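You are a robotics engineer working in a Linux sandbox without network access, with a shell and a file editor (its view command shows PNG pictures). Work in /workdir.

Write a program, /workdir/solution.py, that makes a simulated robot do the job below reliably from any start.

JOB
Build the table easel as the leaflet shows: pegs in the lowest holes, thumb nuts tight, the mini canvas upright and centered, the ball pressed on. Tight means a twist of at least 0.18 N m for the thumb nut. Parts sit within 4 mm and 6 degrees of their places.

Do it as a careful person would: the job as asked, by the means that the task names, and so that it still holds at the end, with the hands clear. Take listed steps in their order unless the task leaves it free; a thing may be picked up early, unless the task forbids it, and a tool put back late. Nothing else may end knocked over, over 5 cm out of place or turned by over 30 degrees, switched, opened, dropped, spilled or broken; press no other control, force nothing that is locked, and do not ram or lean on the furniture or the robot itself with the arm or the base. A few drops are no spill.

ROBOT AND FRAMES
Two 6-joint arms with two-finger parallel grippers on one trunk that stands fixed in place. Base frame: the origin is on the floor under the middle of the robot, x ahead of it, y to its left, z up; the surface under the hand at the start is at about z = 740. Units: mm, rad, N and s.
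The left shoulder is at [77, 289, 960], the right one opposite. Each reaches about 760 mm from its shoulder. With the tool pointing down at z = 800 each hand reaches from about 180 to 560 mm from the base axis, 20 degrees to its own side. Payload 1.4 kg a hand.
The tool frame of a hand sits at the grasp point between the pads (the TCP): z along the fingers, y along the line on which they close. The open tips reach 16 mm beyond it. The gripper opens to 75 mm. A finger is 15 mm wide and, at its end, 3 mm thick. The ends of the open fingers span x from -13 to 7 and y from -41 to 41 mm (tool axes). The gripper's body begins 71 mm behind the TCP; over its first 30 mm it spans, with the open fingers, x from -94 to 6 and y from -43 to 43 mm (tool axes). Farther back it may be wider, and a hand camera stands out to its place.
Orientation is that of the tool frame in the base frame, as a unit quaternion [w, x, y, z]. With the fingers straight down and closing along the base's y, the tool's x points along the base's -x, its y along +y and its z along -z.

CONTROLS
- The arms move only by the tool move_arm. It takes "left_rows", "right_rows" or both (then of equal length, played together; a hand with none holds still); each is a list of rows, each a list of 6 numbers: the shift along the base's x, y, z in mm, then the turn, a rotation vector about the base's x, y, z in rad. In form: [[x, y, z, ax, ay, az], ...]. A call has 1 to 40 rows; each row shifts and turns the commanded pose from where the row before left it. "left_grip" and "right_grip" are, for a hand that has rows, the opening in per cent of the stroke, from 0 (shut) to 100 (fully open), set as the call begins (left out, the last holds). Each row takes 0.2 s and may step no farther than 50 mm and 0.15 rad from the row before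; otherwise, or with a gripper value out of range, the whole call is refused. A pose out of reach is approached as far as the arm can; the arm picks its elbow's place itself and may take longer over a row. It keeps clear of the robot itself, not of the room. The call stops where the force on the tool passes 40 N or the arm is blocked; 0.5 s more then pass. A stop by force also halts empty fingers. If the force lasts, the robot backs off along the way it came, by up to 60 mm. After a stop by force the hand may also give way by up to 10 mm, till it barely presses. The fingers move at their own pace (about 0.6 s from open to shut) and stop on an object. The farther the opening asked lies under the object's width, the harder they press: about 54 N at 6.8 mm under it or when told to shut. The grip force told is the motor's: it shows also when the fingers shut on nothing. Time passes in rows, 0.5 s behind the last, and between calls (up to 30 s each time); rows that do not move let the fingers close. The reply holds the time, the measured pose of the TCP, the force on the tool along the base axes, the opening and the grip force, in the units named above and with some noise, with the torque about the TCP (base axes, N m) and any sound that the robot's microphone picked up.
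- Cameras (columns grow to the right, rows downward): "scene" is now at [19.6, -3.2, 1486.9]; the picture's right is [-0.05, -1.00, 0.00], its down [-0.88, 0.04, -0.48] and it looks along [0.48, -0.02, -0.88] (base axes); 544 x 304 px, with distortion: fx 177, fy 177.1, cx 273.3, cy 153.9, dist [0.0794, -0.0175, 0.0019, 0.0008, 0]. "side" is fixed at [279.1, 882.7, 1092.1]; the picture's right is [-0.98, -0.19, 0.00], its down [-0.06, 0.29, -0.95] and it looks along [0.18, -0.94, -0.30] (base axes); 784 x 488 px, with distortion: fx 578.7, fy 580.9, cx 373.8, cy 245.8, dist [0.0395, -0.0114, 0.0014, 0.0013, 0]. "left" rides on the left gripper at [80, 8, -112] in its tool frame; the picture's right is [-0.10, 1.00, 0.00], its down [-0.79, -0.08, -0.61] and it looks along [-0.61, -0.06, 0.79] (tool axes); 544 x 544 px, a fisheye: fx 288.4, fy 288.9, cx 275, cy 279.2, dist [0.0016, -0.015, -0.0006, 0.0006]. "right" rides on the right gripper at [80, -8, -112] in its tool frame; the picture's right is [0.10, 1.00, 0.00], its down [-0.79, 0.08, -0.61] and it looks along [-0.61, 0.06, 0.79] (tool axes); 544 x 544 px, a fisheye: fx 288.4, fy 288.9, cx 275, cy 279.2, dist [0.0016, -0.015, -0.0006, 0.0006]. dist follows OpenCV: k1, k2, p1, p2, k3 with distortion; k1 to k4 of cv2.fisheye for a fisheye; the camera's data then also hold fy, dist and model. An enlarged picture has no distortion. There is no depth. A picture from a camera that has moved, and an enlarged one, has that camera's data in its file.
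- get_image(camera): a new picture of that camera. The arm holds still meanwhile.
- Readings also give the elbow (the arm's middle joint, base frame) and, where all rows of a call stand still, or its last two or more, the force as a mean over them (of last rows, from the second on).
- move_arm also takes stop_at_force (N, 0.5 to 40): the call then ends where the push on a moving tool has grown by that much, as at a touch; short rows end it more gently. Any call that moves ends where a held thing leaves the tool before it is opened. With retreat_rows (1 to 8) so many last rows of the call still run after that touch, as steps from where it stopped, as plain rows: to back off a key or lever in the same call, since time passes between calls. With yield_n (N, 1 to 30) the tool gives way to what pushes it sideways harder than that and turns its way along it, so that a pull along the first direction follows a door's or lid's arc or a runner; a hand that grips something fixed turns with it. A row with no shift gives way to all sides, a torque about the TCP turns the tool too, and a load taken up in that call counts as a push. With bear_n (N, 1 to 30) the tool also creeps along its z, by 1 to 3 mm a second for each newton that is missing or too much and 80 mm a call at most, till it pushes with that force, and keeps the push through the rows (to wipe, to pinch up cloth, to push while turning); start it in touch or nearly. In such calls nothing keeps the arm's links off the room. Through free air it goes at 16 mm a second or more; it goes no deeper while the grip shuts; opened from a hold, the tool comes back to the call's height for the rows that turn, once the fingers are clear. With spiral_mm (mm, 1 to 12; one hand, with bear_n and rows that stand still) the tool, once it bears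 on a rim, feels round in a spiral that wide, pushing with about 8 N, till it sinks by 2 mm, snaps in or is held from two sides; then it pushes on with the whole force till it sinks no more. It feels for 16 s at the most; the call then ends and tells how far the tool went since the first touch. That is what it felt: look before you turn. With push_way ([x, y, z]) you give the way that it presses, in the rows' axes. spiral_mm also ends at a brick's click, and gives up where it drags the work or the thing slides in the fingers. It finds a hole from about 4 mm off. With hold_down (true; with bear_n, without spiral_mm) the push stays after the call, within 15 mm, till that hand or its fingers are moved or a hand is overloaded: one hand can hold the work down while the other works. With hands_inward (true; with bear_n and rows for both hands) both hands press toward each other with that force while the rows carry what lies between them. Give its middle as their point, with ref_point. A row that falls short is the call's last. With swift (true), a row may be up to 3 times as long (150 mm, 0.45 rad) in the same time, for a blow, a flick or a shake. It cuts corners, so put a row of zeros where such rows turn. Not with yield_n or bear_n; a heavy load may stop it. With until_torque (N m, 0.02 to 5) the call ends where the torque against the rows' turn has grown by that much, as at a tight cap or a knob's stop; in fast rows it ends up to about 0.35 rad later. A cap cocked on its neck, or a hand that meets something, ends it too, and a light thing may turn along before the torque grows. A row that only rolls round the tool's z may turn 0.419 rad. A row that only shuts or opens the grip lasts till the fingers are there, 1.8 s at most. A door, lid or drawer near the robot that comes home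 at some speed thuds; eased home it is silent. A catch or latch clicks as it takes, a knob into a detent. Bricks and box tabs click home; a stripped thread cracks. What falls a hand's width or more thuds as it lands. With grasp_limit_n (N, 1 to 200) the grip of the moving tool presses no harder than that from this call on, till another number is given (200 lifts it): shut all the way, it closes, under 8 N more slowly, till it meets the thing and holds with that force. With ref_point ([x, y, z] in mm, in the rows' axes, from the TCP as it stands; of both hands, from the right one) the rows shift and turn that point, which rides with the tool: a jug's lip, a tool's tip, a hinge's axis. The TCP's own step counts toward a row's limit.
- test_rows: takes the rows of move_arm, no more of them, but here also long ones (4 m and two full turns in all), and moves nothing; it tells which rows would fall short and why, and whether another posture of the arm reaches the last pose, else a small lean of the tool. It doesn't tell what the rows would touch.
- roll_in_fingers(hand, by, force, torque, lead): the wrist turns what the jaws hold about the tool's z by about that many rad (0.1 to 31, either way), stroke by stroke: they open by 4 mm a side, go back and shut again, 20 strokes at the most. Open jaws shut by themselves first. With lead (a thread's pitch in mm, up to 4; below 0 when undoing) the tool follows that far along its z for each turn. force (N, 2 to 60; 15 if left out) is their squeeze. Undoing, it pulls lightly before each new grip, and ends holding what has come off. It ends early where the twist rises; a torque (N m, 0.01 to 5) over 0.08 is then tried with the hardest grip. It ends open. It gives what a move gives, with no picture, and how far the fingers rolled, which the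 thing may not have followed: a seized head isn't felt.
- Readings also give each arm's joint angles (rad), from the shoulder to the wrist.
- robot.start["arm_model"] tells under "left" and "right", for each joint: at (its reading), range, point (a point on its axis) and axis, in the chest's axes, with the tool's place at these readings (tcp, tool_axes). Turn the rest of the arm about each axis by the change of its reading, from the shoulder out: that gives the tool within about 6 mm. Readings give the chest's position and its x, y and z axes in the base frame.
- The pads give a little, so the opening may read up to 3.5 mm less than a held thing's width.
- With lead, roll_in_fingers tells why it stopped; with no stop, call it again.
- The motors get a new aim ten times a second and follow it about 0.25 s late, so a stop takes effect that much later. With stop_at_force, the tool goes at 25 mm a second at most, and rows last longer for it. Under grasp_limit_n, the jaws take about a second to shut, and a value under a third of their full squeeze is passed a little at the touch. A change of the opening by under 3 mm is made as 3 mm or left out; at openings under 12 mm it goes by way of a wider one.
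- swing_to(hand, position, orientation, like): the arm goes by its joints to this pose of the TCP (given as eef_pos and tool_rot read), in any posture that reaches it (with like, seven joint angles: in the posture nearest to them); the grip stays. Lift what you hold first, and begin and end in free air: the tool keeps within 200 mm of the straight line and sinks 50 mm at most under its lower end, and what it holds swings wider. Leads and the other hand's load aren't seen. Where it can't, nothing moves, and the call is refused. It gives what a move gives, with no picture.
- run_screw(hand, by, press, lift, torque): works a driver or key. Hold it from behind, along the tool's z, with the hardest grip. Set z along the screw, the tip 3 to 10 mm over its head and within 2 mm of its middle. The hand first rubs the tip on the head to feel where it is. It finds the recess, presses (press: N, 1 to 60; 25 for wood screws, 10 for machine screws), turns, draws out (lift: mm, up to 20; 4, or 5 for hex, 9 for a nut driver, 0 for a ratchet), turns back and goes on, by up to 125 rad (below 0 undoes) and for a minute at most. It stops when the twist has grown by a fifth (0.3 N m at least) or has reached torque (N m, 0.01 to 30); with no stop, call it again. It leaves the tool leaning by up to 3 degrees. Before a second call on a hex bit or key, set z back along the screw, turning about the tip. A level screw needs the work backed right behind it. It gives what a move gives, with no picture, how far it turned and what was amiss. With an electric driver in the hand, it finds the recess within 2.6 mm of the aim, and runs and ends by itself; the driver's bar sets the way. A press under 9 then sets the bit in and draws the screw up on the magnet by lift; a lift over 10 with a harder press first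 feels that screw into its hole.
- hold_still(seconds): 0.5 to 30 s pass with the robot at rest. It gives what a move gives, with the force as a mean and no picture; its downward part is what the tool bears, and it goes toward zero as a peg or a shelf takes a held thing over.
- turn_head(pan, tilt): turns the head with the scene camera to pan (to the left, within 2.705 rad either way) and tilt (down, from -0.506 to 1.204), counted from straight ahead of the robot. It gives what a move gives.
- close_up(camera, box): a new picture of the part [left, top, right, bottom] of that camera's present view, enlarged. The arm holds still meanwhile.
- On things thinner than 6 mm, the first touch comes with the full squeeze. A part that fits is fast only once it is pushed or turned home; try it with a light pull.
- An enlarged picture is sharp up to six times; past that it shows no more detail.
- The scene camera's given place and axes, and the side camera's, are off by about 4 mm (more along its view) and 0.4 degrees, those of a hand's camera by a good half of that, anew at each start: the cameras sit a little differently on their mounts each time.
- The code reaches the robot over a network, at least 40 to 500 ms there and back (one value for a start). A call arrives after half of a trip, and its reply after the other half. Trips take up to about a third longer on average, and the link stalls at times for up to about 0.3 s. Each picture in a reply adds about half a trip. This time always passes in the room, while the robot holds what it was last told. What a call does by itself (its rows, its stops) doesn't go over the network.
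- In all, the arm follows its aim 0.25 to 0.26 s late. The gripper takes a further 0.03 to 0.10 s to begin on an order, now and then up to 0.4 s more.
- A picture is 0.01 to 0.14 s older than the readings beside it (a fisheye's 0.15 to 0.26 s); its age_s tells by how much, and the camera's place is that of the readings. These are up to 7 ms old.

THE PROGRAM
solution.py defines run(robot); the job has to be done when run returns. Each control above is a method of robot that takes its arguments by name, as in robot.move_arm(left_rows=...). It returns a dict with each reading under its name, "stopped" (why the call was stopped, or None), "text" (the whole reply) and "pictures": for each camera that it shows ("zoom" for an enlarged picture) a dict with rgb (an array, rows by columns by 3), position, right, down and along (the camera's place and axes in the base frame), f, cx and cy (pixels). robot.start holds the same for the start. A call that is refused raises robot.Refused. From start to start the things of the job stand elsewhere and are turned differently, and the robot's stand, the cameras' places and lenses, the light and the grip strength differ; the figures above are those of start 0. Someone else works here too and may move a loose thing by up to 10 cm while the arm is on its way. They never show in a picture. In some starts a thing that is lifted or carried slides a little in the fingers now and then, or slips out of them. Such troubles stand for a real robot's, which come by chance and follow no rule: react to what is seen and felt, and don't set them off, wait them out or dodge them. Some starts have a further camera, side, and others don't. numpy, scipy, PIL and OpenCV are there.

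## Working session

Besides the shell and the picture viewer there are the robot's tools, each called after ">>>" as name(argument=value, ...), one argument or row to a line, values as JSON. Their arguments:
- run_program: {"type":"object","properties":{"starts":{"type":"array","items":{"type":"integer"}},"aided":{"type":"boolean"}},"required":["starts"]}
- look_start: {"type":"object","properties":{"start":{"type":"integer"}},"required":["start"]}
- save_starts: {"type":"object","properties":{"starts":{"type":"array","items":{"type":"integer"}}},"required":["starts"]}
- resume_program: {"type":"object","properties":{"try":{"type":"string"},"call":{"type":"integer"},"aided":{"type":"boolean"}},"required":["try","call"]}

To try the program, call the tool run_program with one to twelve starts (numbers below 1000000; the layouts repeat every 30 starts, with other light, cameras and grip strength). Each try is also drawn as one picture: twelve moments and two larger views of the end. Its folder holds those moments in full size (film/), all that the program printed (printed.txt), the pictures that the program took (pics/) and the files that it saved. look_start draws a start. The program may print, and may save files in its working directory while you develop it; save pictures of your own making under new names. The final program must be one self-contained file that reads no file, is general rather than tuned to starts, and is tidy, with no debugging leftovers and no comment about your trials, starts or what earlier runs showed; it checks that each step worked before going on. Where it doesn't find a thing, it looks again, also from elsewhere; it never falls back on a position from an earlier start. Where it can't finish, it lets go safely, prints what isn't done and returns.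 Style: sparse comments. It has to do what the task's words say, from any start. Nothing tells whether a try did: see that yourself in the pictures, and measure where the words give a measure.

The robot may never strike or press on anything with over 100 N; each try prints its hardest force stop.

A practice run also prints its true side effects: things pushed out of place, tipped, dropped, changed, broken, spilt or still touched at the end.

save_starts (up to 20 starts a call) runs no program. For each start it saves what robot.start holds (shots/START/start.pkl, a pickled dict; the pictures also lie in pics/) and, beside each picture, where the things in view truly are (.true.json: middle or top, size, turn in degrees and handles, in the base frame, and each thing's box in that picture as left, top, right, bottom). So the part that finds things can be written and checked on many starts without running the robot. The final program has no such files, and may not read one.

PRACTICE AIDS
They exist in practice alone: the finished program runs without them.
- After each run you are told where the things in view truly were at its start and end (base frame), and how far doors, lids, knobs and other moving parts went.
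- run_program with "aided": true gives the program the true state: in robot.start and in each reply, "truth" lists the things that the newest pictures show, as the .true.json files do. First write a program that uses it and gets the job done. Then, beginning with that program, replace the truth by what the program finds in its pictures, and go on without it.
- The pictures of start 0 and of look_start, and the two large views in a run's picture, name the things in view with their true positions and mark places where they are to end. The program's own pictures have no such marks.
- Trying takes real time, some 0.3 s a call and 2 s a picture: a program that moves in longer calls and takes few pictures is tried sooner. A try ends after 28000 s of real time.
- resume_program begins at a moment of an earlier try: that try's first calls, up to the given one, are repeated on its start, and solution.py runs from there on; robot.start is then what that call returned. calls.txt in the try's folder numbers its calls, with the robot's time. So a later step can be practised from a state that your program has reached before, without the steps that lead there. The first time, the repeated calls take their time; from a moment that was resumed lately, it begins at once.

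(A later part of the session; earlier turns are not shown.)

```bash
cd /workdir && cat src/l_nut.py && cat x16.py
```

```text
# ---------------------------------------------------------------- the thumb nuts and the ball

NOTCH = 7.5 * DEG
KNOB_PITCHES = np.arange(-6, 7) * NOTCH
KNOB_GRIPS = np.array([frame((0, 0, 13), rot(EY * a) @ -EZ, EY) @ shift(z=-PAD) for a in KNOB_PITCHES])
KNOB_GAP, TWIST = 37.0, 0.28


class Fastener(Fitter):
    def knob_frame(self, seat):
        return pose(self.seated[seat].world()[:3, 3], self.beam()[:3, :3])

    def stroke_plan(self, seat, wanted):
        """The arm, the grip and the angle of the longest stroke round a knob's axis, up to the notches wanted."""
        grips = np.array([turn(EZ, -a * NOTCH) for a in range(48)]) @ KNOB_GRIPS[:, None]
        T = self.knob_frame(seat) @ grips
        runs = np.stack([T, T @ shift(z=-30)], 2)
        bodies = [t for t in self.things if t is not self.seated[seat]] + self.fixtures
        plans = []
        for arm in self.arms:
            q, room = arm.joints(runs)
            ok = (room > (0.12, 0.05)).all(-1) & (np.abs(q - np.roll(q, 1, 1)).max((2, 3)) < 0.35)
            ok[ok] = self.room_cost(arm, runs[ok], np.full(ok.sum(), KNOB_GAP + 3), bodies) < 3
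            notches = np.cumprod([np.roll(ok, -k, 1) for k in range(wanted + 1)], 0).sum(0) - 1
            merit = notches - 2 * np.abs(KNOB_PITCHES + 2 * NOTCH)[:, None] + np.clip(room[..., 0], 0, 0.5)
            best = np.unravel_index(merit.argmax(), merit.shape)
            plans.append((merit[best], arm, grips[best], notches[best] * NOTCH))
        return max(plans, key=lambda p: p[0])[1:]

    def straddle(self, seat, wanted):
        """Sets open fingers round a knob that has been put on."""
        arm, grip, span = self.stroke_plan(seat, wanted)
        log("STROKE", arm.hand, span / DEG)
        if span < min(2, wanted - 1) * NOTCH:
            raise Trouble(f"no hand can work the {seat.kind}")
        self.park(self.other(arm))
        self.go(arm, arm.joints(self.knob_frame(seat) @ grip @ shift(z=-30))[0], KNOB_GAP + 3)
        for back in (12, 0):
            self.find_seated(arm, seat)
            arm.slide(self.knob_frame(seat) @ grip @ shift(z=-back), 6, trust=0.4)
        return arm, grip, span

    def wind(self, arm, seat, grip, angle, pace=NOTCH, **options):
        """Swings the hand round the stud to that angle from the start of its stroke."""
        W = self.knob_frame(seat) @ shift(z=-1)
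        now = 1.5 - wrap(yaw_of(inv(W) @ arm.T @ inv(grip)) + 1.5)
        angles = np.linspace(now, angle, int(abs(angle - now) / pace) + 2)[1:]
        return arm.trace([W @ turn(EZ, -a) @ grip for a in angles], 1, 3, **options)

    def tighten(self, seat):
        """Runs the nut down in long strokes, then makes it tight in a slow one that stops at the twist."""
        arm, grip, span = self.straddle(seat, 21)
        turned, unseen, snug = 0.0, 0.0, False
        while turned < 60:
            angle, pace, stop = (min(span, 26 * DEG), 1.5 * DEG, TWIST) if snug else (span, NOTCH, TWIST / 2)
            reply = self.wind(arm, seat, grip, angle, pace, gap=0, trust=0, until_torque=stop)
            twist = np.dot(reply[arm.hand + "_wrist_torque"], self.beam()[:3, 2])
            met, gripped = "torque" in (arm.stopped or ""), 21 < arm.gap < 28
            log("  stroke", snug, met, round(twist, 2), arm.gap, arm.force)
            if not gripped or arm.stopped and not met:
                self.seated[seat].doubted = True
                raise Trouble("the fingers lost the nut")
            tight, snug = snug and (met or twist > TWIST + 0.04), met or twist > 0.2
            self.wind(arm, seat, grip, 0, gap=KNOB_GAP, trust=0.3)
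            turned, unseen = turned + angle, unseen + angle
            if unseen > 7 or snug:
                unseen = 0.0
                self.find_seated(arm, seat, RIVALS[:3] if tight else ())
                if tight and self.height(seat) < 2.2:
                    self.fastened.add(seat)
                    return self.withdraw(arm)
        raise Trouble("the nut doesn't get tight")

    def press(self, seat):
        """Pushes the ball till it snaps on, keeping the hand on the mast's line as the arm bends."""
        arm = self.straddle(seat, 1)[0]
        for most in (18, 26, 33):
            arm.set_gap(0)
            T, way, depth, snapped = arm.T, self.way_out(seat), 0, False
            while 21 < arm.gap < 28 and depth < 50 and not (snapped or arm.stopped or arm.force @ way > most):
                depth += 2
                snapped = "snap" in arm.trace([moved(T, -way * depth)], trust=0.8, pushing=way)["text"]
                log("  press", depth, arm.force, snapped)
            if not arm.stopped:
                arm.trace(line(moved(T, -way * depth), moved(T, -way), 5), trust=0)
            if snapped:
                lean = apply(self.guide(seat), seat.lead) - apply(self.beam(), seat.lead)
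                log("  LEAN", self.beam()[:3, :3].T @ lean)
                arm.slide(moved(T, -way - lean + (lean @ way) * way), 2, trust=0)
            arm.set_gap(KNOB_GAP)
            if snapped:
                self.fastened.add(seat)
                return self.withdraw(arm)
            self.find_seated(arm, seat)
            arm.slide(T, 3, trust=1)
        self.seated[seat].doubted = True
        raise Trouble("the ball doesn't snap on")
def run(robot):
    b, more = load(robot, '052_start78/state_12.pkl')
    seat = SEATS[11]
    def report(tag, arm):
        b.find_seated(arm, seat)
        lean = b.beam()[:3, :3].T @ (apply(b.guide(seat), seat.lead) - apply(b.beam(), seat.lead))
        b.robot.get_image(camera='scene')
        T = b.robot.known
        log('RES', tag, lean, b.base().world()[:2, 3], *[judge(b, k) for k in (5, 8, 9, 10, 11)], [T[n][0]['centre'] for n in ('easel base', 'mast ball')], [T[n][0]['tilt'] for n in ('easel base', 'easel upright', 'easel mast')])
        return lean
    arm = b.straddle(seat, 1)[0]
    lean = report('start', arm)
    for F in (6, 10, -9, 14, 14):
        arm.slide(b.knob_frame(seat) @ b.stroke_plan(seat, 1)[1], 6, trust=0.4)
        arm.set_gap(0, grasp_limit_n=6); arm.set_gap(0)
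        T, R = arm.T, b.beam()[:3, :3]
        home = moved(T, -R @ (lean * (1, 1, 0)))
        arm.slide(moved(home, -F * R[:, 1]), 2, trust=0)
        b.robot.get_image(camera='scene'); K = b.robot.known
        log('  out', F, R.T @ (arm.T[:3, 3] - home[:3, 3]), arm.force, arm.gap, *[judge(b, k) for k in (5, 8, 11)], K['easel base'][0]['centre'], K['easel base'][0]['tilt'], K['mast ball'][0]['centre'])
        if F > 0:
            arm.slide(home, 2, trust=0)
            log('  back', R.T @ (arm.T[:3, 3] - home[:3, 3]), arm.force)
        arm.set_gap(KNOB_GAP)
        lean = report(F, arm)
```

```bash
cd /workdir && cat src/l_mate.py && cat dev_head.py
```

```text
# ---------------------------------------------------------------- putting parts together

RIVALS = (0, 3, 6, 9, 12)
SMALL = ("peg", "nut", "clamp", "ball")


class Fitter(Handler):
    def __init__(self, robot):
        super().__init__(robot)
        self.seated, self.fastened, self.steady = {}, set(), set()
        self.eye = self.site = self.at_seat = None

    def beam(self):
        return self.base().world() @ BEAM

    def guide(self, seat):
        """The beam's frame as the parts that carry this seat hand it on."""
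        def via(kind, side=0):
            host = next(s for s in self.seated if s.kind == kind and s.side == side)
            return self.seated[host].world() @ inv(host.poses[0])

        beam = self.beam()
        if seat.kind == "peg":
            return via("upright", seat.side)
        if seat.kind == "nut":
            T = via("upright", seat.side)
            to_hole = apply(inv(T) @ via("rail"), seat.lead) - seat.lead
            return T @ shift(*to_hole - np.clip(to_hole, -0.6, 0.6) * (1, 1, 0))
        if seat.kind in ("ledge", "rail"):
            z = seat.lead[2] + seat.mouths[0]
            a, b = (apply(via("upright", i), (x, 0, z)) for i, x in enumerate((-SOCKET_X, SOCKET_X)))
            up, splay = unit((a + b) / 2 - beam[:3, 3]), norm(b - a) / 2 - SOCKET_X
            return frame((a + b) / 2 - z * up, up, np.cross(up, b - a)) @ shift(np.sign(seat.lead[0]) * splay)
        if seat.kind == "mast":
            return frame(beam[:3, 3], apply(via("rail"), (0, 0, 135)) - beam[:3, 3], beam[:3, 1])
        if seat.kind == "canvas":
            return beam @ shift(*(apply(inv(beam) @ via("ledge"), seat.lead) - seat.lead) * (0.5, 1, 1))
        return beam if seat.kind == "upright" else via("mast")

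    def way_out(self, seat):
        return self.guide(seat)[:3, :3] @ seat.out

    def tool_at(self, arm, seat, P, height, aside=np.zeros(3)):
        return self.guide(seat) @ moved(P, seat.out * height + aside) @ inv(arm.held.local())

    def offset(self, thing, seat, P):
        """How far the part's leading point is from its seat, and the part's turn, in the beam's axes."""
        now = inv(self.guide(seat)) @ thing.world() @ inv(P)
        return np.r_[apply(now, seat.lead) - seat.lead, rotvec(now[:3, :3])]

    def height(self, seat):
        return self.offset(self.seated[seat], seat, seat.poses[0])[:3] @ seat.out

    def settle(self, seat, height=None):
        """Hangs a seated part on the base with the play of its joint; a given height is only a guess."""
        thing, base, P = self.seated[seat], self.base(), seat.poses[0]
        play, seen = np.array(seat.play, float), inv(base.world()) @ thing.world()
        if height is not None:
            play[2] = 3
        thing.put(inv(base.world()) @ self.guide(seat) @ moved(P, seat.out * (height or 0)), base)
        thing.loosen(play, apply(inv(P), seat.lead)).start_at(seen)
        thing.x[2] *= height is None

    def find_vantage(self, eye, space, spot, line_of_sight, groups, screens, limbs, span):
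        """Brings a hand's camera to where it sees each group of parts around a spot, across a line of sight."""
        q = self.viewpoints(eye, spot, 4000, 190, 330, 0.5)
        if not len(q):
            return False
        C = eye.links(q)[2] @ eye.lens.T
        rays = spot - C[:, :3, 3]
        far = norm(rays, axis=1)
        merit = norm(np.cross(rays, line_of_sight), axis=1) / far - far / 600 - 0.05 * np.abs(q - eye.q).max(1)
        order = np.argsort(-merit)[:400]
        order = order[space.gaps(q[order]) > 28][:60]
        marks = [np.vstack([apply(T, CLOUDS[kind]) for kind, T in group]) for group in groups]
        marks = [m[np.argsort(np.maximum(norm(m - spot, axis=1), 2 * span * self.rng.uniform(size=len(m))))[:50]]
                 for m in marks]
        for i in order:
            own_fingers = Node(C[i] @ inv(eye.lens.T), shape=eye.fingers.shape)
            shares = [seen_share(C[i], m, screens + [own_fingers], limbs) for m in marks]
            merit[i] += 4 * min(0.4, *shares) + sum(shares) / 2
        for i in sorted(order, key=lambda i: -merit[i])[:4]:
            corners = self.space(eye).route(q[i], 22, 150)
            if corners:
                eye.follow(corners)
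                log("eye", len(q), len(order), round(merit[i], 2), round(far[i]), rays[i] / far[i], line_of_sight)
                return True
        return False

    def easel(self):
        return [self.base(), *self.seated.values()]

    def post_eye(self, arm, seat, P, height):
        """Lets the other hand's camera watch the joint from aside."""
        eye, thing = self.other(arm), arm.held
        spot = apply(self.guide(seat), seat.lead + seat.out * height)
        tools = np.array([self.tool_at(arm, seat, P, h) for h in np.linspace(0, seat.travel + 20, 4)])
        at_work = self.tool_at(arm, seat, P, height + 4)
        stand_ins = [Node(T @ thing.local(), shape=thing.shape) for T in (*tools, at_work)]
        others = [t for t in self.things if t is not thing]
        space = Space(eye, arm, others + stand_ins + self.fixtures, eye.gap, other_q=arm.joints(tools)[0])
        groups = [[(thing.kind, stand_ins[-1].T)], [(t.kind, t.world()) for t in self.easel()]]
        screens = others + stand_ins[-1:] + [Node(at_work, shape=s) for s in (arm.fingers.shape, HAND_BODY)]
        limbs = limb_balls(arm, *arm.links(arm.joints(at_work[None])[0])[:2])[0]
        line_of_sight = unit(spot - (at_work @ arm.lens.T)[:3, 3])
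        found = self.find_vantage(eye, space, spot, line_of_sight, groups, screens, limbs, seat.span)
        self.eye = eye if found else None

    def dismiss_eye(self):
        if self.eye:
            self.park(self.eye)
        self.eye = None

    def watch(self, arm, seat, thing, height, reach, rivals=(), support=0.45):
        """Measures the part against the easel with the hands' cameras; rivals are other heights that it may be at."""
        def refit(guess):
            self.settle(seat, guess)
            return self.fit(views, targets, 3, 2)

        spot, arms = apply(self.guide(seat), seat.lead + seat.out * height), [a for a in (arm, self.eye) if a]
        wanted = np.r_[spot + max(62, seat.span + 5) * OCTAHEDRON, middle(thing) + max(20, seat.span) * OCTAHEDRON]
        details = [spot + x * self.beam()[:3, 0] + 45 * OCTAHEDRON for x in seat.details]
        views, base = [a.snap(points) for a in arms for points in (wanted, *details)], self.base()
        before = [(t, t.local()) for t in (thing, *self.easel())]
        base.put(base.local(), play=lying_play(base.local(), reach / 3, reach / 6))
        for s, t in self.seated.items():
            if s in self.steady:
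                t.loosen()
            else:
                self.settle(s, self.height(s) if t is thing else None)
        if thing is arm.held:
            self.hold(arm, thing.local(), reach / 6, reach / 2 if seat.kind == "canvas" and self.eye else 0)
        targets = list(dict.fromkeys([thing, *self.easel()]))
        fit = self.fit(views, targets, reach)
        if rivals:
            guesses = [self.height(seat)] + [h for h in rivals if abs(h - self.height(seat)) > 2]
            likeness = [refit(h).likeness(thing) + 0.04 * (h == guesses[0]) for h in guesses]
            log("   rivals", np.array(guesses), np.array(likeness))
            fit = refit(guesses[np.argmax(likeness)])
        good = fit.quality(thing) > 0.4 and max(fit.quality(t) for t in targets if t is not thing) > 0.5
        good = good and fit.support(thing) > support
        log("   watch", seat.kind, round(fit.support(thing), 2), [(t.kind, round(float(fit.quality(t)), 2)) for t in targets], [a.tool.play @ a.tool.x / MM_DEG for a in arms])
        show(fit, views)
        if good:
            for t in targets:
                if t.x.size:
                    fit.keep(t)
            for a in arms:
                a.learn(fit, False)
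            return fit.quality(thing)
        for node in fit.nodes:
            node.x[:] = 0
        for t, T in before:
            t.put(T, t.parent)
        return 0.0

    def sight(self, arm, seat, P, height, reach=5.0, aside=0):
        """How far the held part is beside its way in, and how far out from its seat."""
        if not holds(arm):
            raise Trouble(f"the {seat.kind} has slipped")
        watch = partial(self.watch, arm, seat, arm.held, height)
        if not (watch(reach) or watch(3 * reach, support=0)):
            raise Trouble(f"the {seat.kind} can't be made out at the easel")
        d = self.offset(arm.held, seat, P)
        log(" sight", d / MM_DEG, "at", height, arm.force)
        out = d[:3] @ seat.out
        swing = SOCKET_X * abs(d[5]) if seat.kind == "ledge" else 0
        return norm(d[:3] - out * seat.out - aside) + swing, out

    def stir(self, arm, seat, P, height, aside, radius):
        """Circles the hand while it presses the part toward that height."""
        u, v = np.eye(3)[seat.out == 0]
        spiral = [math.sin(a / 4) * (math.cos(a) * u + math.sin(a) * v) for a in np.linspace(0, 4 * math.pi, 23)]
        arm.trace([self.tool_at(arm, seat, P, height, aside + radius * p) for p in spiral], trust=0)

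    def stages(self, arm, seat, P):
        """The leading points that go in one after the other; the rail comes tilted and meets one stud at a time."""
        def tilted(x, angle):
            end = copy.copy(seat)
            end.lead, end.side, end.details = seat.lead + x * EX, int(x > 0), (0,)
            return end, shift(*end.lead) @ turn(EY, angle) @ shift(*-end.lead) @ P

        if seat.kind != "rail":
            return [(seat, P)]
        ways = [[tilted(x, k * 5 * DEG) for x in (k * SOCKET_X, -k * SOCKET_X)] for k in (-1, 1)]
        return max(ways, key=lambda way: arm.joints(self.tool_at(arm, *way[0], seat.travel))[1])

    def size_up(self, arm, seat, P):
        """Holds the rail aside, so that the camera above it sees the studs; they stay so till they are touched."""
        runs = np.array([[self.tool_at(arm, seat, P, seat.travel + 17, y * s * EY) for s in (0, 0.5, 1)]
                         for y in (-55, 55)])
        q, room = arm.joints(runs)
        clear = np.minimum(200 * room, self.space(arm).gaps(q.reshape(-1, 6)).reshape(room.shape))[:, 1:].min(1)
        log("SIZE UP", clear)
        if clear.max() > 6:
            arm.slide(runs[clear.argmax(), 2])
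            self.sight(arm, seat, P, seat.mouths[0])
            self.steady = set(self.seated)
            arm.slide(runs[0, 0])

    def enter(self, arm, seat, P, mouth, aside):
        """Lines the leading point up just before a mouth, moves on, and tells whether it went in."""
        arm.slide(self.tool_at(arm, seat, P, mouth + 4.5, aside), 5, 1, trust=0.6, stop_at_force=22)
        for height in (3, 2.2, 1.5):
            if self.sight(arm, seat, P, mouth, 5, aside)[0] < seat.capture * (1.2 - height / 5):
                break
            arm.slide(self.tool_at(arm, seat, P, mouth + height, aside), 5, 1, trust=0.6)
        self.steady.discard(SEATS[seat.side])
        arm.slide(self.tool_at(arm, seat, P, mouth - 4, aside), 3, 1, trust=0.5, pushing=self.way_out(seat))
        if self.sight(arm, seat, P, mouth, 7)[1] < mouth - 2:
            return True
        log("STIR")
        self.stir(arm, seat, P, mouth - 5, aside, seat.capture + 1.5)
        return self.sight(arm, seat, P, mouth, 7)[1] < mouth - 2

    def thread(self, arm, seat, P, mouth):
        """Gets the held part's leading end into a mouth; the run-up takes the slack out of the joints."""
        stages = self.stages(arm, seat, P)
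        for attempt in range(5):
            aside = rot(seat.out * 2.1 * attempt) @ EX * 0.9 * seat.capture * (attempt > 1)
            if seat.kind == "rail":
                self.size_up(arm, seat, P)
            for height in (12, 8):
                arm.slide(self.tool_at(arm, *stages[0], mouth + height, aside), 5, 1, trust=0.6, stop_at_force=22)
                if arm.stopped and self.sight(arm, *stages[0], mouth, 7)[1] > mouth + height + 10:
                    raise Trouble(f"the {seat.kind} sticks on its way")
            entered = all(self.enter(arm, *stage, mouth, aside) for stage in stages)
            self.steady.clear()
            if entered:
                return
            log("MISS")
            if self.offset(arm.held, seat, P)[:3] @ seat.out > mouth + 8:
                break
            arm.slide(self.tool_at(arm, *stages[0], mouth + 17), 5, 0, trust=0)
        raise Trouble(f"the {seat.kind} doesn't go in")

    def send_home(self, arm, seat, P):
        """Pushes the part in by short steps that keep the hand on its line, and stirs it where it jams."""
        way, d = self.way_out(seat), self.offset(arm.held, seat, P)[:3]
        out = d @ seat.out
        aside = (d - out * seat.out) * (seat.play[0] < 0.5)
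        for height in np.linspace(out, -1.5, int(np.clip(out / 5, 0, 5)) + 2)[1:]:
            arm.slide(self.tool_at(arm, seat, P, height, aside), 4, 1, trust=0.6, pushing=way, stop_at_force=22)
            if arm.stopped:
                break
        for beyond in (3, 5, 7):
            if self.sight(arm, seat, P, seat.tell, 7)[1] > HIGHEST[seat.kind] - 0.4:
                log("JAM")
                self.stir(arm, seat, P, -beyond, aside, beyond / 2 + 0.5)
            elif seat.kind == "canvas" and abs(self.offset(arm.held, seat, P)[0]) > 0.9:
                arm.slide(self.tool_at(arm, seat, P, 0), 3, trust=0.6, pushing=way)
            else:
                return

    def find_seated(self, arm, seat, rivals=()):
        thing = self.seated[seat]
        watch = partial(self.watch, arm, seat, thing, seat.tell, rivals=rivals)
        if not (watch(6) or watch(16, support=0)):
            thing.doubted = True
            raise Trouble(f"the {thing.kind} isn't to be seen in its place")
        log(" seated", self.offset(thing, seat, seat.poses[0]) / MM_DEG)

    def inspect(self, seat):
        """Looks at a seated part from aside, with whichever hand gets a good view."""
        thing, spot = self.seated[seat], apply(self.guide(seat), seat.lead + seat.tell * seat.out)
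        groups = [[(thing.kind, thing.world())], [(t.kind, t.world()) for t in self.easel() if t is not thing]]
        for arm in sorted(self.arms, key=lambda a: norm(a.T[:3, 3] - spot)):
            self.park(self.other(arm))
            if self.find_vantage(arm, self.space(arm), spot, self.way_out(seat), groups, self.things, np.zeros((0, 3)),
                                 seat.span):
                if max(self.watch(arm, seat, thing, seat.tell, reach, RIVALS) for reach in (12, 5)) > 0.6:
                    log(" inspected", seat.kind, self.offset(thing, seat, seat.poses[0]) / MM_DEG)
                    return True
        return False

    def release(self, arm, seat, P):
        thing = arm.held
        self.let_go(arm, self.base())
        thing.put(thing.local() @ inv(P) @ seat.poses[0], self.base())
        self.seated[seat] = thing

    def grip_table(self, seat, thing, rough):
        """The part's grips, and for each arm what they cost at the seat, with the pose to seat it in."""
        coming, shut, width, dislike = grips_for(thing, rough)
        first, which = distinct(np.c_[shut.reshape(-1, 16), width])
        for arm in self.arms:
            cost, goals = self.seat_costs(arm, seat, thing, shut[first], width[first], self.beam())
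            yield arm, coming, shut, width, cost[which] + dislike, goals[which]

    def racked(self, thing):
        return thing.kind == "canvas" and norm(thing.world()[:3, 3] - self.of_kind("holder")[0].world()[:3, 3]) < 30

    def direct_plan(self, seat, thing):
        plans = []
        for arm, coming, shut, width, cost, goals in self.grip_table(seat, thing, self.racked(thing)):
            cost = self.pick_costs(arm, thing, coming, opening(coming, shut, width), cost)
            i = cost.argmin()
            plans.append(Plan(cost[i], arm, coming[i], shut[i], width[i], goals[i]))
        return min(plans, key=lambda p: p.cost)

    def staged_plan(self, seat, thing, rest=None, short=np.eye(4)):
        """Moves the part to a spot from which it can be seated, as it lies or to just short of another rest."""
        spots, crowding = self.spots(thing, rest)
        onward = np.full(len(spots), NEVER)
        lying = thing if rest is None else new_thing(thing.kind, rest)
        for arm, coming, _, width, cost, _ in self.grip_table(seat, lying, False):
            g = np.argsort(cost)[:30]
            total = cost[g] + self.reach_cost(arm, self.approach(spots[:, None] @ coming[g]))
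            s = np.argsort(total.min(1))[:120]
            best = g[total[s].argmin(1)]
            bodies = [t for t in self.things if t is not thing] + self.fixtures
            room = self.room_cost(arm, self.approach(spots[s] @ coming[best]), np.minimum(75, width[best] + 15), bodies)
            onward[s] = np.minimum(onward[s], total[s].min(1) + room)
        good = np.argsort(onward + crowding)[:60]
        return self.transfer_plan(thing, spots[good] @ short, (onward + crowding)[good])

    def tumble_plans(self, seat, thing):
        """Plans that lay a fallen part on another side; the hand can't turn quite so far, so it tips the last bit."""
        T = thing.world()
        for axis in np.unique([y for _, y, _, _ in GRIPS[thing.kind] if abs(T[2, :3] @ y) < 0.14], axis=0):
            for k in (-1, 1):
                rest, landing = (on_table(thing.kind, T @ turn(axis, k * a * DEG)) for a in (90, 77.5))
                if apply(rest, thing.shape.centre)[2] < TABLE + 32:
                    yield self.staged_plan(seat, thing, rest, inv(rest) @ landing)

    def loose(self, kind):
        return [t for t in self.of_kind(kind) if t.parent is None]

    def fetch(self, seat):
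        """Takes a part for the seat in a grip that can seat it, laying it elsewhere first if need be."""
        for moves in range(4):
            loose = self.loose(seat.kind)
            if not loose:
                raise Trouble(f"the {seat.kind} can't be found")
            for thing in loose:
                if thing.fallen and thing.kind in SMALL:
                    self.examine(thing)
            plan, thing = min(((self.direct_plan(seat, t), t) for t in loose), key=lambda p: p[0].cost)
            log("DIRECT", seat.kind, plan.arm.hand, round(plan.cost, 2), plan.shut[:3].round(2).tolist())
            if plan.cost > 4 + 3 * moves and not self.racked(thing):
                staged = [(p, t) for t in loose for p in [self.staged_plan(seat, t)] if p]
                tumbling = not staged and plan.cost >= NEVER and seat.kind in SMALL
                if tumbling:
                    staged = [(p, t) for t in loose for p in self.tumble_plans(seat, t) if p]
                first, part = min(staged, key=lambda p: p[0].cost, default=(None, None))
                log("STAGED", tumbling, first and (first.arm.hand, round(first.cost, 2), first.goal[:3, 3]))
                if first and first.cost + 2 + 3 * moves < plan.cost:
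                    self.pick(part, first)
                    self.put_down(first.arm, first.goal)
                    if tumbling:
                        self.mistrust(part)
                    continue
            if plan.cost < NEVER:
                self.pick(thing, plan)
                return plan.arm
            if self.racked(thing):
                break
            self.clear_away(thing)
        raise Trouble(f"no grip gets the {seat.kind} to its place")


def seen_share(C, points, bodies, limbs):
    """The share of the points that a camera at C has in plain view."""
    own = apply(inv(C), points)
    depth = norm(own, axis=1)
    rays, balls = own / depth[:, None], apply(inv(C), limbs)
    along = np.clip(rays @ balls.T, 0, depth[:, None])
    hidden = (norm(rays[:, None] * along[..., None] - balls, axis=-1) < LIMB_RADII[:len(limbs)]).any(1)
    return ((first_hit(bodies, C, rays)[0] > depth - 2) & ~hidden & (rays[:, 2] > 0.65)).mean()

import pickle, time, traceback
LOG = open("log.txt", "w")
np.set_printoptions(precision=2, suppress=True, linewidth=200)
def log(*a):
    print(*a, file=LOG, flush=True)
NAMES={'easel base':'base','easel upright':'upright','ledge peg':'peg','canvas ledge':'ledge','cross rail':'rail','thumb nut':'nut','easel mast':'mast','mini canvas':'canvas','canvas clamp':'clamp','mast ball':'ball','canvas holder':'holder','peg holder':'block'}
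def truth_pose(t):
    T=pose(t['centre'],rot(EZ*t['yaw']*DEG)@rot(EX*t['tilt']*DEG))
    if t['name']=='mini canvas': return T@turn(EX,-math.pi/2)@shift(0,0,-75)
    if t['name']=='ledge peg': T=T@turn(EX,math.pi)
    return T@shift(0,0,-t['size'][2]/2)
def aided(robot, cls=None):
    b = (cls or Planner)(Spy(robot))
    b.things = [new_thing(NAMES[t['name']], truth_pose(t), 1, 1) for t in robot.start['truth'] if t['name'] in NAMES]
    b.of_kind('base')[0].loosen()
    x = b.of_kind('block')[0].T[0, 3] + 340
    b.edge = x - 340 - 95
    b.fixtures = [Node(np.eye(4), shape=Shape(WHITE).solid([(x + a, y, z) for y in (-400, 300) for a, z in ((0, 740), (150, 1010), (250, 740))]).done())]
    for a in b.arms: b.aim_camera(a)
    for a in b.arms: a.follow([PARKED])
    return b

class Spy:
    def __init__(self, robot, calls=0):
        self.__dict__.update(r=robot, calls=calls, start=robot.start, Refused=robot.Refused, last=None, known={})
    def __getattr__(self, name):
        f = getattr(self.r, name)
        def call(**kw):
            self.calls += 1
            r = f(**kw); self.last = r
            if name in ('get_image', 'close_up'):
                for k in {t['name'] for t in r.get('truth', [])}: self.known[k] = [t for t in r['truth'] if t['name'] == k]
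            extra = [l for l in r['text'].split('\n') if not l.startswith(('time', 'left_', 'right_', 'chest', 'head', 'left j', 'right j', 'picture', 'truth', 'stops so far')) and l.strip()]
            if extra and name not in ('get_image', 'close_up'): log('   #', self.calls, name, *extra)
            return r
        return call
class _P(pickle.Pickler):
    def persistent_id(self, o):
        if isinstance(o, Spy): return ('robot',)
        if isinstance(o, type) and globals().get(o.__name__) is o and o.__module__ == __name__: return ('class', o.__name__)
        if isinstance(o, Shape):
            for k, s in SHAPES.items():
                if s is o: return ('shape', k)
        if isinstance(o, Seat): return ('seat', SEATS.index(o))
def save(tag, b, **more):
    with open(f'state_{tag}.pkl', 'wb') as f: _P(f).dump((b, b.robot.calls, more))
    log('SAVED', tag, 'call', b.robot.calls)
def load(robot, path):
    spy = Spy(robot)
    class U(pickle.Unpickler):
        def persistent_load(self, p):
            return spy if p[0] == 'robot' else globals()[p[1]] if p[0] == 'class' else SHAPES[p[1]] if p[0] == 'shape' else SEATS[p[1]]
    b, spy.calls, more = U(open('/workdir/runs/' + path, 'rb')).load()
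    b.__dict__.setdefault("aligned", True)
    return b, more
def truth(b, *kinds):
    return [(NAMES[t['name']], t['centre'], t['yaw'], t['tilt']) for t in b.robot.get_image(camera='scene')['truth'] if NAMES.get(t['name']) in kinds]
SHOWN = [0]
def show(fit, views):
    ims = []
    for view in views:
        im = view.rgb.copy()
        for t in fit.traces:
            if t.view is not view: continue
            for p, h in zip(t.uv + t.offsets()[:, None] * t.across, t.hit):
                cv2.circle(im, tuple(int(round(c * 16)) for c in p), 12, (0, 255, 0) if h > .3 else (255, 0, 255), -1, cv2.LINE_AA, 4)
        ims.append(cv2.resize(im, (544, 544)) if im.shape[:2] != (544, 544) else im)
    SHOWN[0] += 1
    cv2.imwrite(f'w{SHOWN[0]:03d}.jpg', np.hstack(ims)[..., ::-1]); log('     shown', SHOWN[0])
def judge(b, n, fresh=False):
    if fresh and 'truth' in b.robot.start: b.robot.get_image(camera='scene')
    T = b.robot.known
    if 'easel base' not in T: return ''
    seat = SEATS[n]; t = T['easel base'][0]
    beam = truth_pose(t) @ BEAM
    want = apply(seat.poses[0], SHAPES[seat.kind].centre)
    c = [apply(inv(beam), t['centre']) - want for name, ts in T.items() if NAMES.get(name) == seat.kind for t in ts]
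    return f"{seat.kind}{np.round(min(c, key=norm), 0).astype(int).tolist()}".replace(' ', '') if c else seat.kind + '?'
```

```bash
cd /workdir && cat src/g_arm.py src/j_bench.py && grep -n "holder" src/j_survey.py src/m_site.py src/e_parts.py
```

```text
# ---------------------------------------------------------------- an arm and the errors of its readings

# Shift and turn of the arm's foot and of its tool, joint offsets, and joint sag per N m.
ERROR_MEAN = np.r_[np.zeros(18), np.array([0, 0.03, 0.02, 0.33, 1.1, 0]) * DEG]
ERROR_SPREAD = np.r_[(12, 6, 6, 1, 1.5, 1.5) * MM_DEG, (1.3, 1.3, 1.3, 0.3, 0.3, 1) * MM_DEG,
                     np.array([1.3, 1, 0.7, 4.5, 1.3, 1.3, 0, 0.03, 0.04, 0.12, 0.25, 0]) * DEG]
SCATTER = np.diag(((0.6, 0.6, 0.6, 0.12, 0.12, 0.15) * MM_DEG) ** 2)
BACKLASH = 0.11 * DEG
LINK_WEIGHTS = np.array([14.4, 9.6, 4.6, 3.9, 6.9])
PARKED = np.array([-0.7, 0, 1.5, 1.4, 1.57, 0])
STILL = [0.0] * 6
OCTAHEDRON = np.vstack([np.eye(3), -np.eye(3)])


def weight_torques(hand, q):
    P, A, T = chain(hand, q)
    centres = np.concatenate([(P[..., 1:4, :] + P[..., 2:5, :]) / 2, P[..., 4:5, :], apply(T, [(-40, 0, -80)])], -2)
    carried = np.triu(np.ones((6, 5)), -1) * LINK_WEIGHTS
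    lever = (carried @ centres - carried.sum(1)[:, None] * P) / 1000
    return lever[..., 0] * A[..., 1] - lever[..., 1] * A[..., 0]


class Arm:
    """Moves one arm in true coordinates; its error model is learnt from what its camera sees."""

    def __init__(self, robot, hand):
        self.robot, self.hand = robot, hand
        self.slack, self.q_read = 0.0, np.delete(robot.start[hand + "_joint angles"], 2)
        self.tool, self.held = Node(np.eye(4)), None
        self.fingers, self.body = Node(np.eye(4), self.tool), Node(np.eye(4), self.tool, HAND_BODY)
        self.forget()
        self.take(robot.start)
        self.aim, self.aim_votes = self.read, 5
        self.full_view = View(robot.start["pictures"][hand])
        self.lens = Node(inv(self.read) @ self.full_view.T, self.tool, play=[2, 2, 3.3, 0.25, 0.25, 0.25])
        self.full_view.node = self.lens

    def forget(self):
        self.x, self.cov, self.sightings = np.zeros(24), np.eye(24), []
        self.foot, self.tip, self.offset, self.sag = self._unpack(self.x)
        self.bias, self.bias_at = np.zeros(6), np.zeros(6)
        self._locate()

    def _unpack(self, x):
        p, root = ERROR_MEAN + ERROR_SPREAD * x, shift(60, 300 * SIDE[self.hand], 960)
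        return root @ pose(p[:3], rot(p[3:6])) @ inv(root), pose(p[6:9], rot(p[9:12])), p[12:18], p[18:]

    def model(self, q_read, x):
        foot, tip, offset, sag = self._unpack(x)
        return foot @ chain(self.hand, q_read + offset + sag * weight_torques(self.hand, q_read))[2] @ tip

    def slopes(self, q_read):
        T = self.model(q_read, self.x)
        return np.stack([gap_between(T, self.model(q_read, self.x + 1e-3 * e)) * 1e3 for e in np.eye(24)], -1)

    def links(self, q):
        P, A, T = chain(self.hand, q)
        return apply(self.foot, P), A @ self.foot[:3, :3].T, self.foot @ T @ self.tip

    def joints(self, T):
        """True joint angles for true tool poses, and the room left to the limits."""
        return joints_for(self.hand, inv(self.foot) @ T @ inv(self.tip), self.offset)

    def _bias(self, q):
        return self.bias * math.exp(-((q - self.bias_at) ** 2).sum() / 0.5)

    def _locate(self):
        self.q = self.q_read + self.offset + self.sag * weight_torques(self.hand, self.q_read)
        self.q[0] += self.slack
        self.T = stepped(self.links(self.q)[2], self._bias(self.q))
        self.tool.put(self.T)

    def take(self, reply):
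        self.read = from_reading(reply[self.hand + "_eef_pos"], reply[self.hand + "_tool_rot"])
        q, told = joints_for(self.hand, self.read)[0], np.delete(reply[self.hand + "_joint angles"], 2)
        q = q if np.abs(q - told).max() < 0.2 else told
        self.slack = float(np.clip(self.slack - (q[0] - self.q_read[0]), -BACKLASH, BACKLASH))
        self.q_read = q
        self._locate()
        self.gap = reply[self.hand + "_finger_gap"]
        self.stopped = reply["stopped"] or ("out of reach" if "out of reach" in reply["text"] else None)
        self.force = np.array(reply.get(self.hand + "_mean force", reply[self.hand + "_wrist_force"]))
        self.fingers.shape = finger_shape(self.gap)
        return reply

    def snap(self, points=None):
        """A picture from the hand, enlarged around the given points; the tool is left loose for fitting."""
        box = points is not None and self.full_view.box_around(apply(inv(self.lens.world()), points))
        if box:
            view = View(self.robot.close_up(camera=self.hand, box=box)["pictures"]["zoom"])
        else:
            view = View(self.robot.get_image(camera=self.hand)["pictures"][self.hand])
        view.node = self.lens
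        self.loosen()
        return view

    def loosen(self):
        J, own = self.slopes(self._q_taut()), np.kron(np.eye(2), self.T[:3, :3].T)
        self.tool.put(self.T, play=own @ np.linalg.cholesky(J @ self.cov @ J.T + 2 * SCATTER))

    def _q_taut(self):
        return self.q_read + self.slack * np.eye(6)[0]

    def learn(self, fit, lasting=True):
        """Takes over the tool pose found by a fit, and refines the error model with it."""
        T, tool = self.tool.world(), self.tool
        if lasting:
            inverse = np.linalg.inv(fit.own_cov(tool))
            spread = np.linalg.inv(inverse - 0.98 * np.eye(6))
            play = np.kron(np.eye(2), tool.T[:3, :3]) @ tool.play
            weight = np.linalg.inv(np.linalg.cholesky(play @ spread @ play.T + SCATTER))
            self.sightings.append((self._q_taut(), stepped(tool.T, play @ spread @ inverse @ tool.x), weight))
            self._refit()
        self.bias = np.zeros(6)
        self._locate()
        self.bias, self.bias_at = gap_between(self.T, T), self.q
        self._locate()

    def _refit(self):
        q, seen, weight = (np.array(v) for v in zip(*self.sightings))
        for _ in range(3):
            r = (weight @ gap_between(self.model(q, self.x), seen)[..., None])[..., 0]
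            trust = 1 / np.sqrt(1 + (r ** 2).sum(1) / 30)
            trust[-1] = max(trust[-1], len(q) < 4)
            J, r = (weight @ self.slopes(q) * trust[:, None, None]).reshape(-1, 24), (r * trust[:, None]).ravel()
            self.cov = np.linalg.inv(J.T @ J + np.eye(24))
            self.x = self.x + self.cov @ (J.T @ r - self.x)
        self.foot, self.tip, self.offset, self.sag = self._unpack(self.x)

    def _rows(self, qs):
        q_read = qs - self.offset - self.sag * weight_torques(self.hand, qs - self.offset)
        slack, last = self.slack, self.q[0]
        for q, row in zip(qs, q_read):
            slack, last = float(np.clip(slack - 2 * (q[0] - last), -BACKLASH, BACKLASH)), q[0]
            row[0] -= slack
        poses = np.concatenate([self.aim[None], chain(self.hand, q_read)[2]])
        rows = []
        for d in gap_between(poses[:-1], poses[1:]):
            n = int(max(norm(d[:3]) / 45, norm(d[3:]) / 0.14)) + 1
            rows += [list(d / n)] * n
        return rows

    def play(self, rows, gap=None, trust=0.15, pushing=None, **options):
        """Runs rows and tracks where the command brings the arm to rest.

        trust is the weight of the last reading, which tells nothing along a direction of pushing.
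        """
        if gap is not None:
            options[self.hand + "_grip"] = float(np.clip(gap / 0.75, 0, 100))
        for i in range(0, len(rows), 40):
            reply = self.take(self.robot.move_arm(**{self.hand + "_rows": rows[i:i + 40]}, **options))
            if self.stopped or "bear_n" in options:
                self.lose_aim()
                return reply
            for row in rows[i:i + 40]:
                self.aim = stepped(self.aim, np.array(row))
        if trust and np.any(rows):
            self.aim_votes += 1
            d = gap_between(self.aim, self.read)
            if pushing is not None:
                d[:3] -= (d[:3] @ pushing) * pushing
            self.aim = stepped(self.aim, d * max(trust, 1 / self.aim_votes))
        return reply

    def lose_aim(self):
        self.aim, self.aim_votes = self.read, 0

    def follow(self, corners, gap=None):
        qs, last = [], self.q
        for q in corners:
            n = int(np.abs(q - last).max() / 0.07) + 2
            ease = np.linspace(0, 1, n + 1)[1:]
            qs += [last + (q - last) * (0.5 * t + 0.5 * t * t * (3 - 2 * t)) for t in ease] + [q]
            last = q
        return self.play(self._rows(np.array(qs)) + [STILL], gap)

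    def trace(self, poses, rest=2, wait=0, **options):
        """Moves through true tool poses, with rows of standing still before and after."""
        poses = np.array([stepped(P, -self._bias(q)) for P, q in zip(poses, self.joints(poses)[0])])
        return self.play([STILL] * wait + self._rows(self.joints(poses)[0]) + [STILL] * rest, **options)

    def slide(self, T, step=12.0, rest=2, **options):
        d = gap_between(self.T, T)
        return self.trace(line(self.T, T, int(max(norm(d[:3]), 300 * norm(d[3:])) / step) + 1)[1:], rest, **options)

    def set_gap(self, gap, **options):
        return self.play([STILL] * 4, gap, **options)


# ---------------------------------------------------------------- the workbench as the robot knows it

class Trouble(Exception):
    pass


def lying_play(T, across, angle):
    """Play of a thing that can only slide and spin on the table."""
    return np.kron(np.eye(2), T[:3, :3].T)[:, [0, 1, 5]] * (across, across, angle * DEG)


def new_thing(kind, T, across=3.0, angle=2.0):
    thing = Node(T, shape=SHAPES[kind]).put(T, play=lying_play(T, across, angle))
    thing.kind, thing.doubted, thing.fallen, thing.taken_from = kind, False, False, T
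    return thing


def middle(thing):
    return apply(thing.world(), thing.shape.centre)


class Bench:
    def __init__(self, robot):
        self.robot, self.things, self.fixtures, self.reserved, self.failed_grips = robot, [], [], [], []
        self.edge = self.ends = self.head = self.tiles = self.overview_views = self.holder_home = None
        self.arms = [Arm(robot, hand) for hand in SIDE]
        self.rng, self.dropped, self.aligned = np.random.default_rng(1), set(), False

    def of_kind(self, kind):
        return [t for t in self.things if t.kind == kind]

    def base(self):
        return self.of_kind("base")[0]

    def other(self, arm):
        return self.arms[1 - self.arms.index(arm)]

    def space(self, arm, gap=None):
        load = None if arm.held is None else (arm.held.kind, arm.held.local())
        return Space(arm, self.other(arm), self.things + self.fixtures, arm.gap if gap is None else gap, load)

    def go(self, arm, q, gap=None, margins=(25, 12, 5)):
        space = self.space(arm, None if gap is None else max(gap, arm.gap))
        for margin in margins:
            corners = space.route(q, margin)
            if corners:
                arm.follow(corners, gap)
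                if arm.stopped:
                    raise Trouble(f"the {arm.hand} arm was stopped: {arm.stopped}")
                return
        raise Trouble(f"no free way for the {arm.hand} arm")

    def park(self, arm):
        if np.abs(arm.q - PARKED - arm.offset).max() > 0.1:
            self.go(arm, PARKED + arm.offset)

    def hands(self):
        return [part for arm in self.arms for part in (arm.fingers, arm.body)]

    def fit(self, views, targets, reach, rounds=3):
        return Fit(views, targets, self.things + self.hands(), reach, rounds)

    def in_sight(self, view, things):
        seen = apply(inv(view.node.world()), [middle(t) for t in things])
        return [t for t, p in zip(things, seen) if p[2] > 0.62 * norm(p) and norm(p) < 550]

    def aim_camera(self, arm):
        """Finds how the camera sits on its mount from where the fingers show."""
        view = arm.full_view
        for _ in range(3):
            fit = Fit([view], [arm.fingers], reach=11, rounds=4)
            if fit.quality(arm.fingers) > 0.7:
                fit.keep(arm.lens)
                break
            arm.lens.x[:] = 0
            arm.follow([PARKED + self.rng.uniform(-0.4, 0.4) * np.eye(6)[5]])
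            view = arm.snap()
            arm.tool.loosen()
        arm.lens.loosen()

    def viewpoints(self, arm, point, count, near, far, rise=1.0):
        """Random joint angles from which the hand's camera sees the point."""
        rng = self.rng
        away = np.c_[rng.normal(size=(count, 2)), np.full(count, rise)]
        away /= norm(away, axis=1, keepdims=True)
        angles = np.c_[np.arctan2(-away[:, 1], -away[:, 0]), np.arccos(-away[:, 2]), rng.uniform(0, 7, count)]
        aside = np.c_[-rng.uniform(0.25, 0.6, count), rng.uniform(-0.4, 0.4, count)]
        C = np.tile(np.eye(4), (count, 1, 1))
        C[:, :3, :3] = (Rotation.from_euler("ZYZ", angles) * Rotation.from_euler("XY", aside)).as_matrix()
        C[:, :3, 3] = point + away * rng.uniform(near, far, (count, 1))
        q, room = arm.joints(C @ inv(arm.lens.T))
        return q[room > 0.15]

    def calibrate(self, arm):
        """Learns the arm's errors by looking at the larger parts from the most telling postures."""
        marks = [t for t in self.things if t.kind in ("base", "ledge", "rail", "mast", "upright")]
        good = bad = 0
        for _ in range(20):
            handy = min(marks, key=lambda t: self.rng.uniform(0, 250) - SIDE[arm.hand] * middle(t)[1])
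            mark = self.base() if good < 5 else handy
            q = self.viewpoints(arm, middle(mark), 500, 220, 380)[:60]
            q = q[self.space(arm).gaps(q) >= FAR] if len(q) else q
            if not len(q):
                continue
            J = arm.slopes(q) / (np.sqrt(np.diag(SCATTER)))[:, None]
            gain = np.linalg.slogdet(np.eye(6) + J @ arm.cov @ np.swapaxes(J, 1, 2))[1]
            self.go(arm, q[np.argmax(gain - 0.6 * np.abs(q - arm.q).max(1))], margins=(FAR - 1, 30))
            view = arm.snap()
            doubt = 4 * math.sqrt(np.trace(arm.tool.play[:3] @ arm.tool.play[:3].T)) + 3
            self.fit([view], [mark], min(45, 1.5 * doubt), 2)
            seen = self.in_sight(view, self.things)
            fit = self.fit([view], seen, 7)
            log("calibrate", arm.hand, mark.kind, round(doubt, 1), [(t.kind, round(float(fit.quality(t)), 2)) for t in seen],
                arm.tool.play @ arm.tool.x / MM_DEG)
            if fit.quality(mark) > 0.6:
                for t in seen:
                    if t.x.size and fit.quality(t) > 0.6:
                        fit.keep(t)
                arm.learn(fit)
                good += 1
            else:
                bad += 1
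            for t in seen:
                t.x[:] = 0
            if good == 8 or bad == 3:
                break
        if good < 3 + bad:
            raise Trouble(f"the {arm.hand} hand's camera doesn't find the parts where the head saw them")
        self.park(arm)
src/j_survey.py:6:STAND = SHAPES["holder"].hulls + [hull + (0, 0, 6) for hull in SHAPES["canvas"].hulls]
src/j_survey.py:51:            if self.of_kind("base") and self.of_kind("holder"):
src/j_survey.py:53:        raise Trouble("the base or the canvas holder can't be found")
src/j_survey.py:56:        """Finds the canvas standing in its holder."""
src/j_survey.py:66:        stand = [new_thing("holder", T, 5, 2), new_thing("canvas", T @ shift(z=6), 5, 2)]
src/j_survey.py:70:        self.things = [t for t in self.things if t.kind not in ("holder", "canvas")] + stand
src/j_survey.py:135:                if len(group) > 1 or thing.kind == "holder":
src/m_site.py:56:        fixed = [t for t in self.things if t.kind in ("holder", "block", "canvas")] + self.fixtures
src/e_parts.py:27:    holder = Shape(BLUE).box((-110, 110), (-10, 10), (0, 6), seen=False)
src/e_parts.py:34:        holder.box((-110, 110), (k * 10, k * 35), (0, 30))
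src/e_parts.py:49:                  clamp=clamp, ball=ball, holder=holder, block=block)
```

```bash
cd /workdir && ls runs | tail -20 && ls runs/052_start78 | grep -v '^w\|^state' && grep VERDICT runs/052_*/log.txt | cut -c1-330
```

```text
048_start41
048_start42
048_start43
048_start44
048_start5
048_start8
052_start43
052_start61
052_start62
052_start64
052_start66
052_start67
052_start69
052_start71
052_start73
052_start74
052_start76
052_start78
053_start78
054_start78
calls.txt
film
film.png
log.txt
pics
printed.txt
solution.py
runs/052_start43/log.txt:VERDICT upright[0,1,0] upright[1,0,0] peg[0,-1,0] peg[1,-1,0] ledge[-1,0,-1] rail[0,2,1] nut[0,1,1] nut[1,0,1] mast[0,2,0] canvas[-1,3,-1] clamp[0,3,-1] ball[0,4,-2]
runs/052_start61/log.txt:VERDICT upright[0,0,0] upright[0,0,0] peg[0,-2,0] peg[0,-1,0] ledge[0,0,-1] rail[0,2,1] nut[0,1,1] nut[0,0,1] mast[0,2,0] canvas[0,3,-1] clamp[1,3,-1] ball[1,3,-1]
runs/052_start62/log.txt:VERDICT upright[0,1,0] upright[1,1,0] peg[0,-1,0] peg[0,-2,0] ledge[1,0,-1] rail[0,2,1] nut[0,1,1] nut[1,2,1] mast[0,2,0] canvas[0,4,-1] clamp[1,3,-1] ball[0,4,-2]
runs/052_start64/log.txt:VERDICT upright[1,1,0] upright[0,1,0] peg[1,-1,0] peg[-1,-1,0] ledge[0,0,-1] rail[0,1,1] nut[1,1,1] nut[0,1,1] mast[0,2,0] canvas[-1,3,-1] clamp[0,3,-1] ball[-1,3,-1]
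runs/052_start66/log.txt:VERDICT upright[1,0,0] upright[0,1,0] peg[0,-2,0] peg[0,-1,0] ledge[0,0,-1] rail[1,2,1] nut[0,0,0] nut[0,1,0] mast[0,2,0] canvas[-2,3,-1] clamp[1,4,-1] ball[1,5,-2]
runs/052_start67/log.txt:VERDICT upright[1,0,0] upright[0,1,0] peg[0,-2,0] peg[1,-2,0] ledge[0,0,-1] rail[1,2,1] nut[1,1,0] nut[0,2,0] mast[0,2,0] canvas[1,3,-1] clamp[0,4,-1] ball[0,4,-2]
runs/052_start69/log.txt:VERDICT upright[0,0,0] upright[-1,1,0] peg[0,-1,0] peg[-1,-2,-1] ledge[0,0,-1] rail[-1,1,1] nut[0,1,1] nut[-1,1,1] mast[0,2,0] canvas[1,3,-1] clamp[1,3,-1] ball[0,4,-2]
runs/052_start71/log.txt:VERDICT upright[1,0,0] upright[1,0,0] peg[0,-2,0] peg[1,-1,0] ledge[0,0,-1] rail[1,1,1] nut[1,0,1] nut[0,1,1] mast[1,2,0] canvas[0,2,-1] clamp[0,3,-1] ball[0,3,-2]
runs/052_start73/log.txt:VERDICT upright[1,1,0] upright[0,0,0] peg[0,-2,0] peg[0,-1,0] ledge[0,0,-1] rail[-1,1,1] nut[0,0,1] nut[0,0,1] mast[1,2,0] canvas[1,3,-1] clamp[0,3,-1] ball[1,3,-1]
runs/052_start74/log.txt:VERDICT upright[0,0,0] upright[0,1,0] peg[0,-1,0] peg[0,-1,0] ledge[-1,0,-1] rail[-1,1,1] nut[0,0,1] nut[0,1,1] mast[0,2,0] canvas[0,3,-1] clamp[0,3,-1] ball[-1,4,-1]
runs/052_start76/log.txt:VERDICT upright[1,1,0] upright[0,1,0] peg[0,-2,0] peg[0,-1,0] ledge[0,0,-1] rail[0,2,1] nut[0,0,1] nut[0,1,1] mast[0,2,0] canvas[0,3,-1] clamp[-1,4,-1] ball[-1,4,-2]
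runs/052_start78/log.txt:VERDICT upright[0,1,0] upright[-1,1,0] peg[0,0,0] peg[0,0,0] ledge[-1,1,-1] rail[0,3,1] nut[-1,2,0] nut[0,2,0] mast[0,3,0] canvas[-2,4,-1] clamp[1,5,-1] ball[0,6,-1]
```

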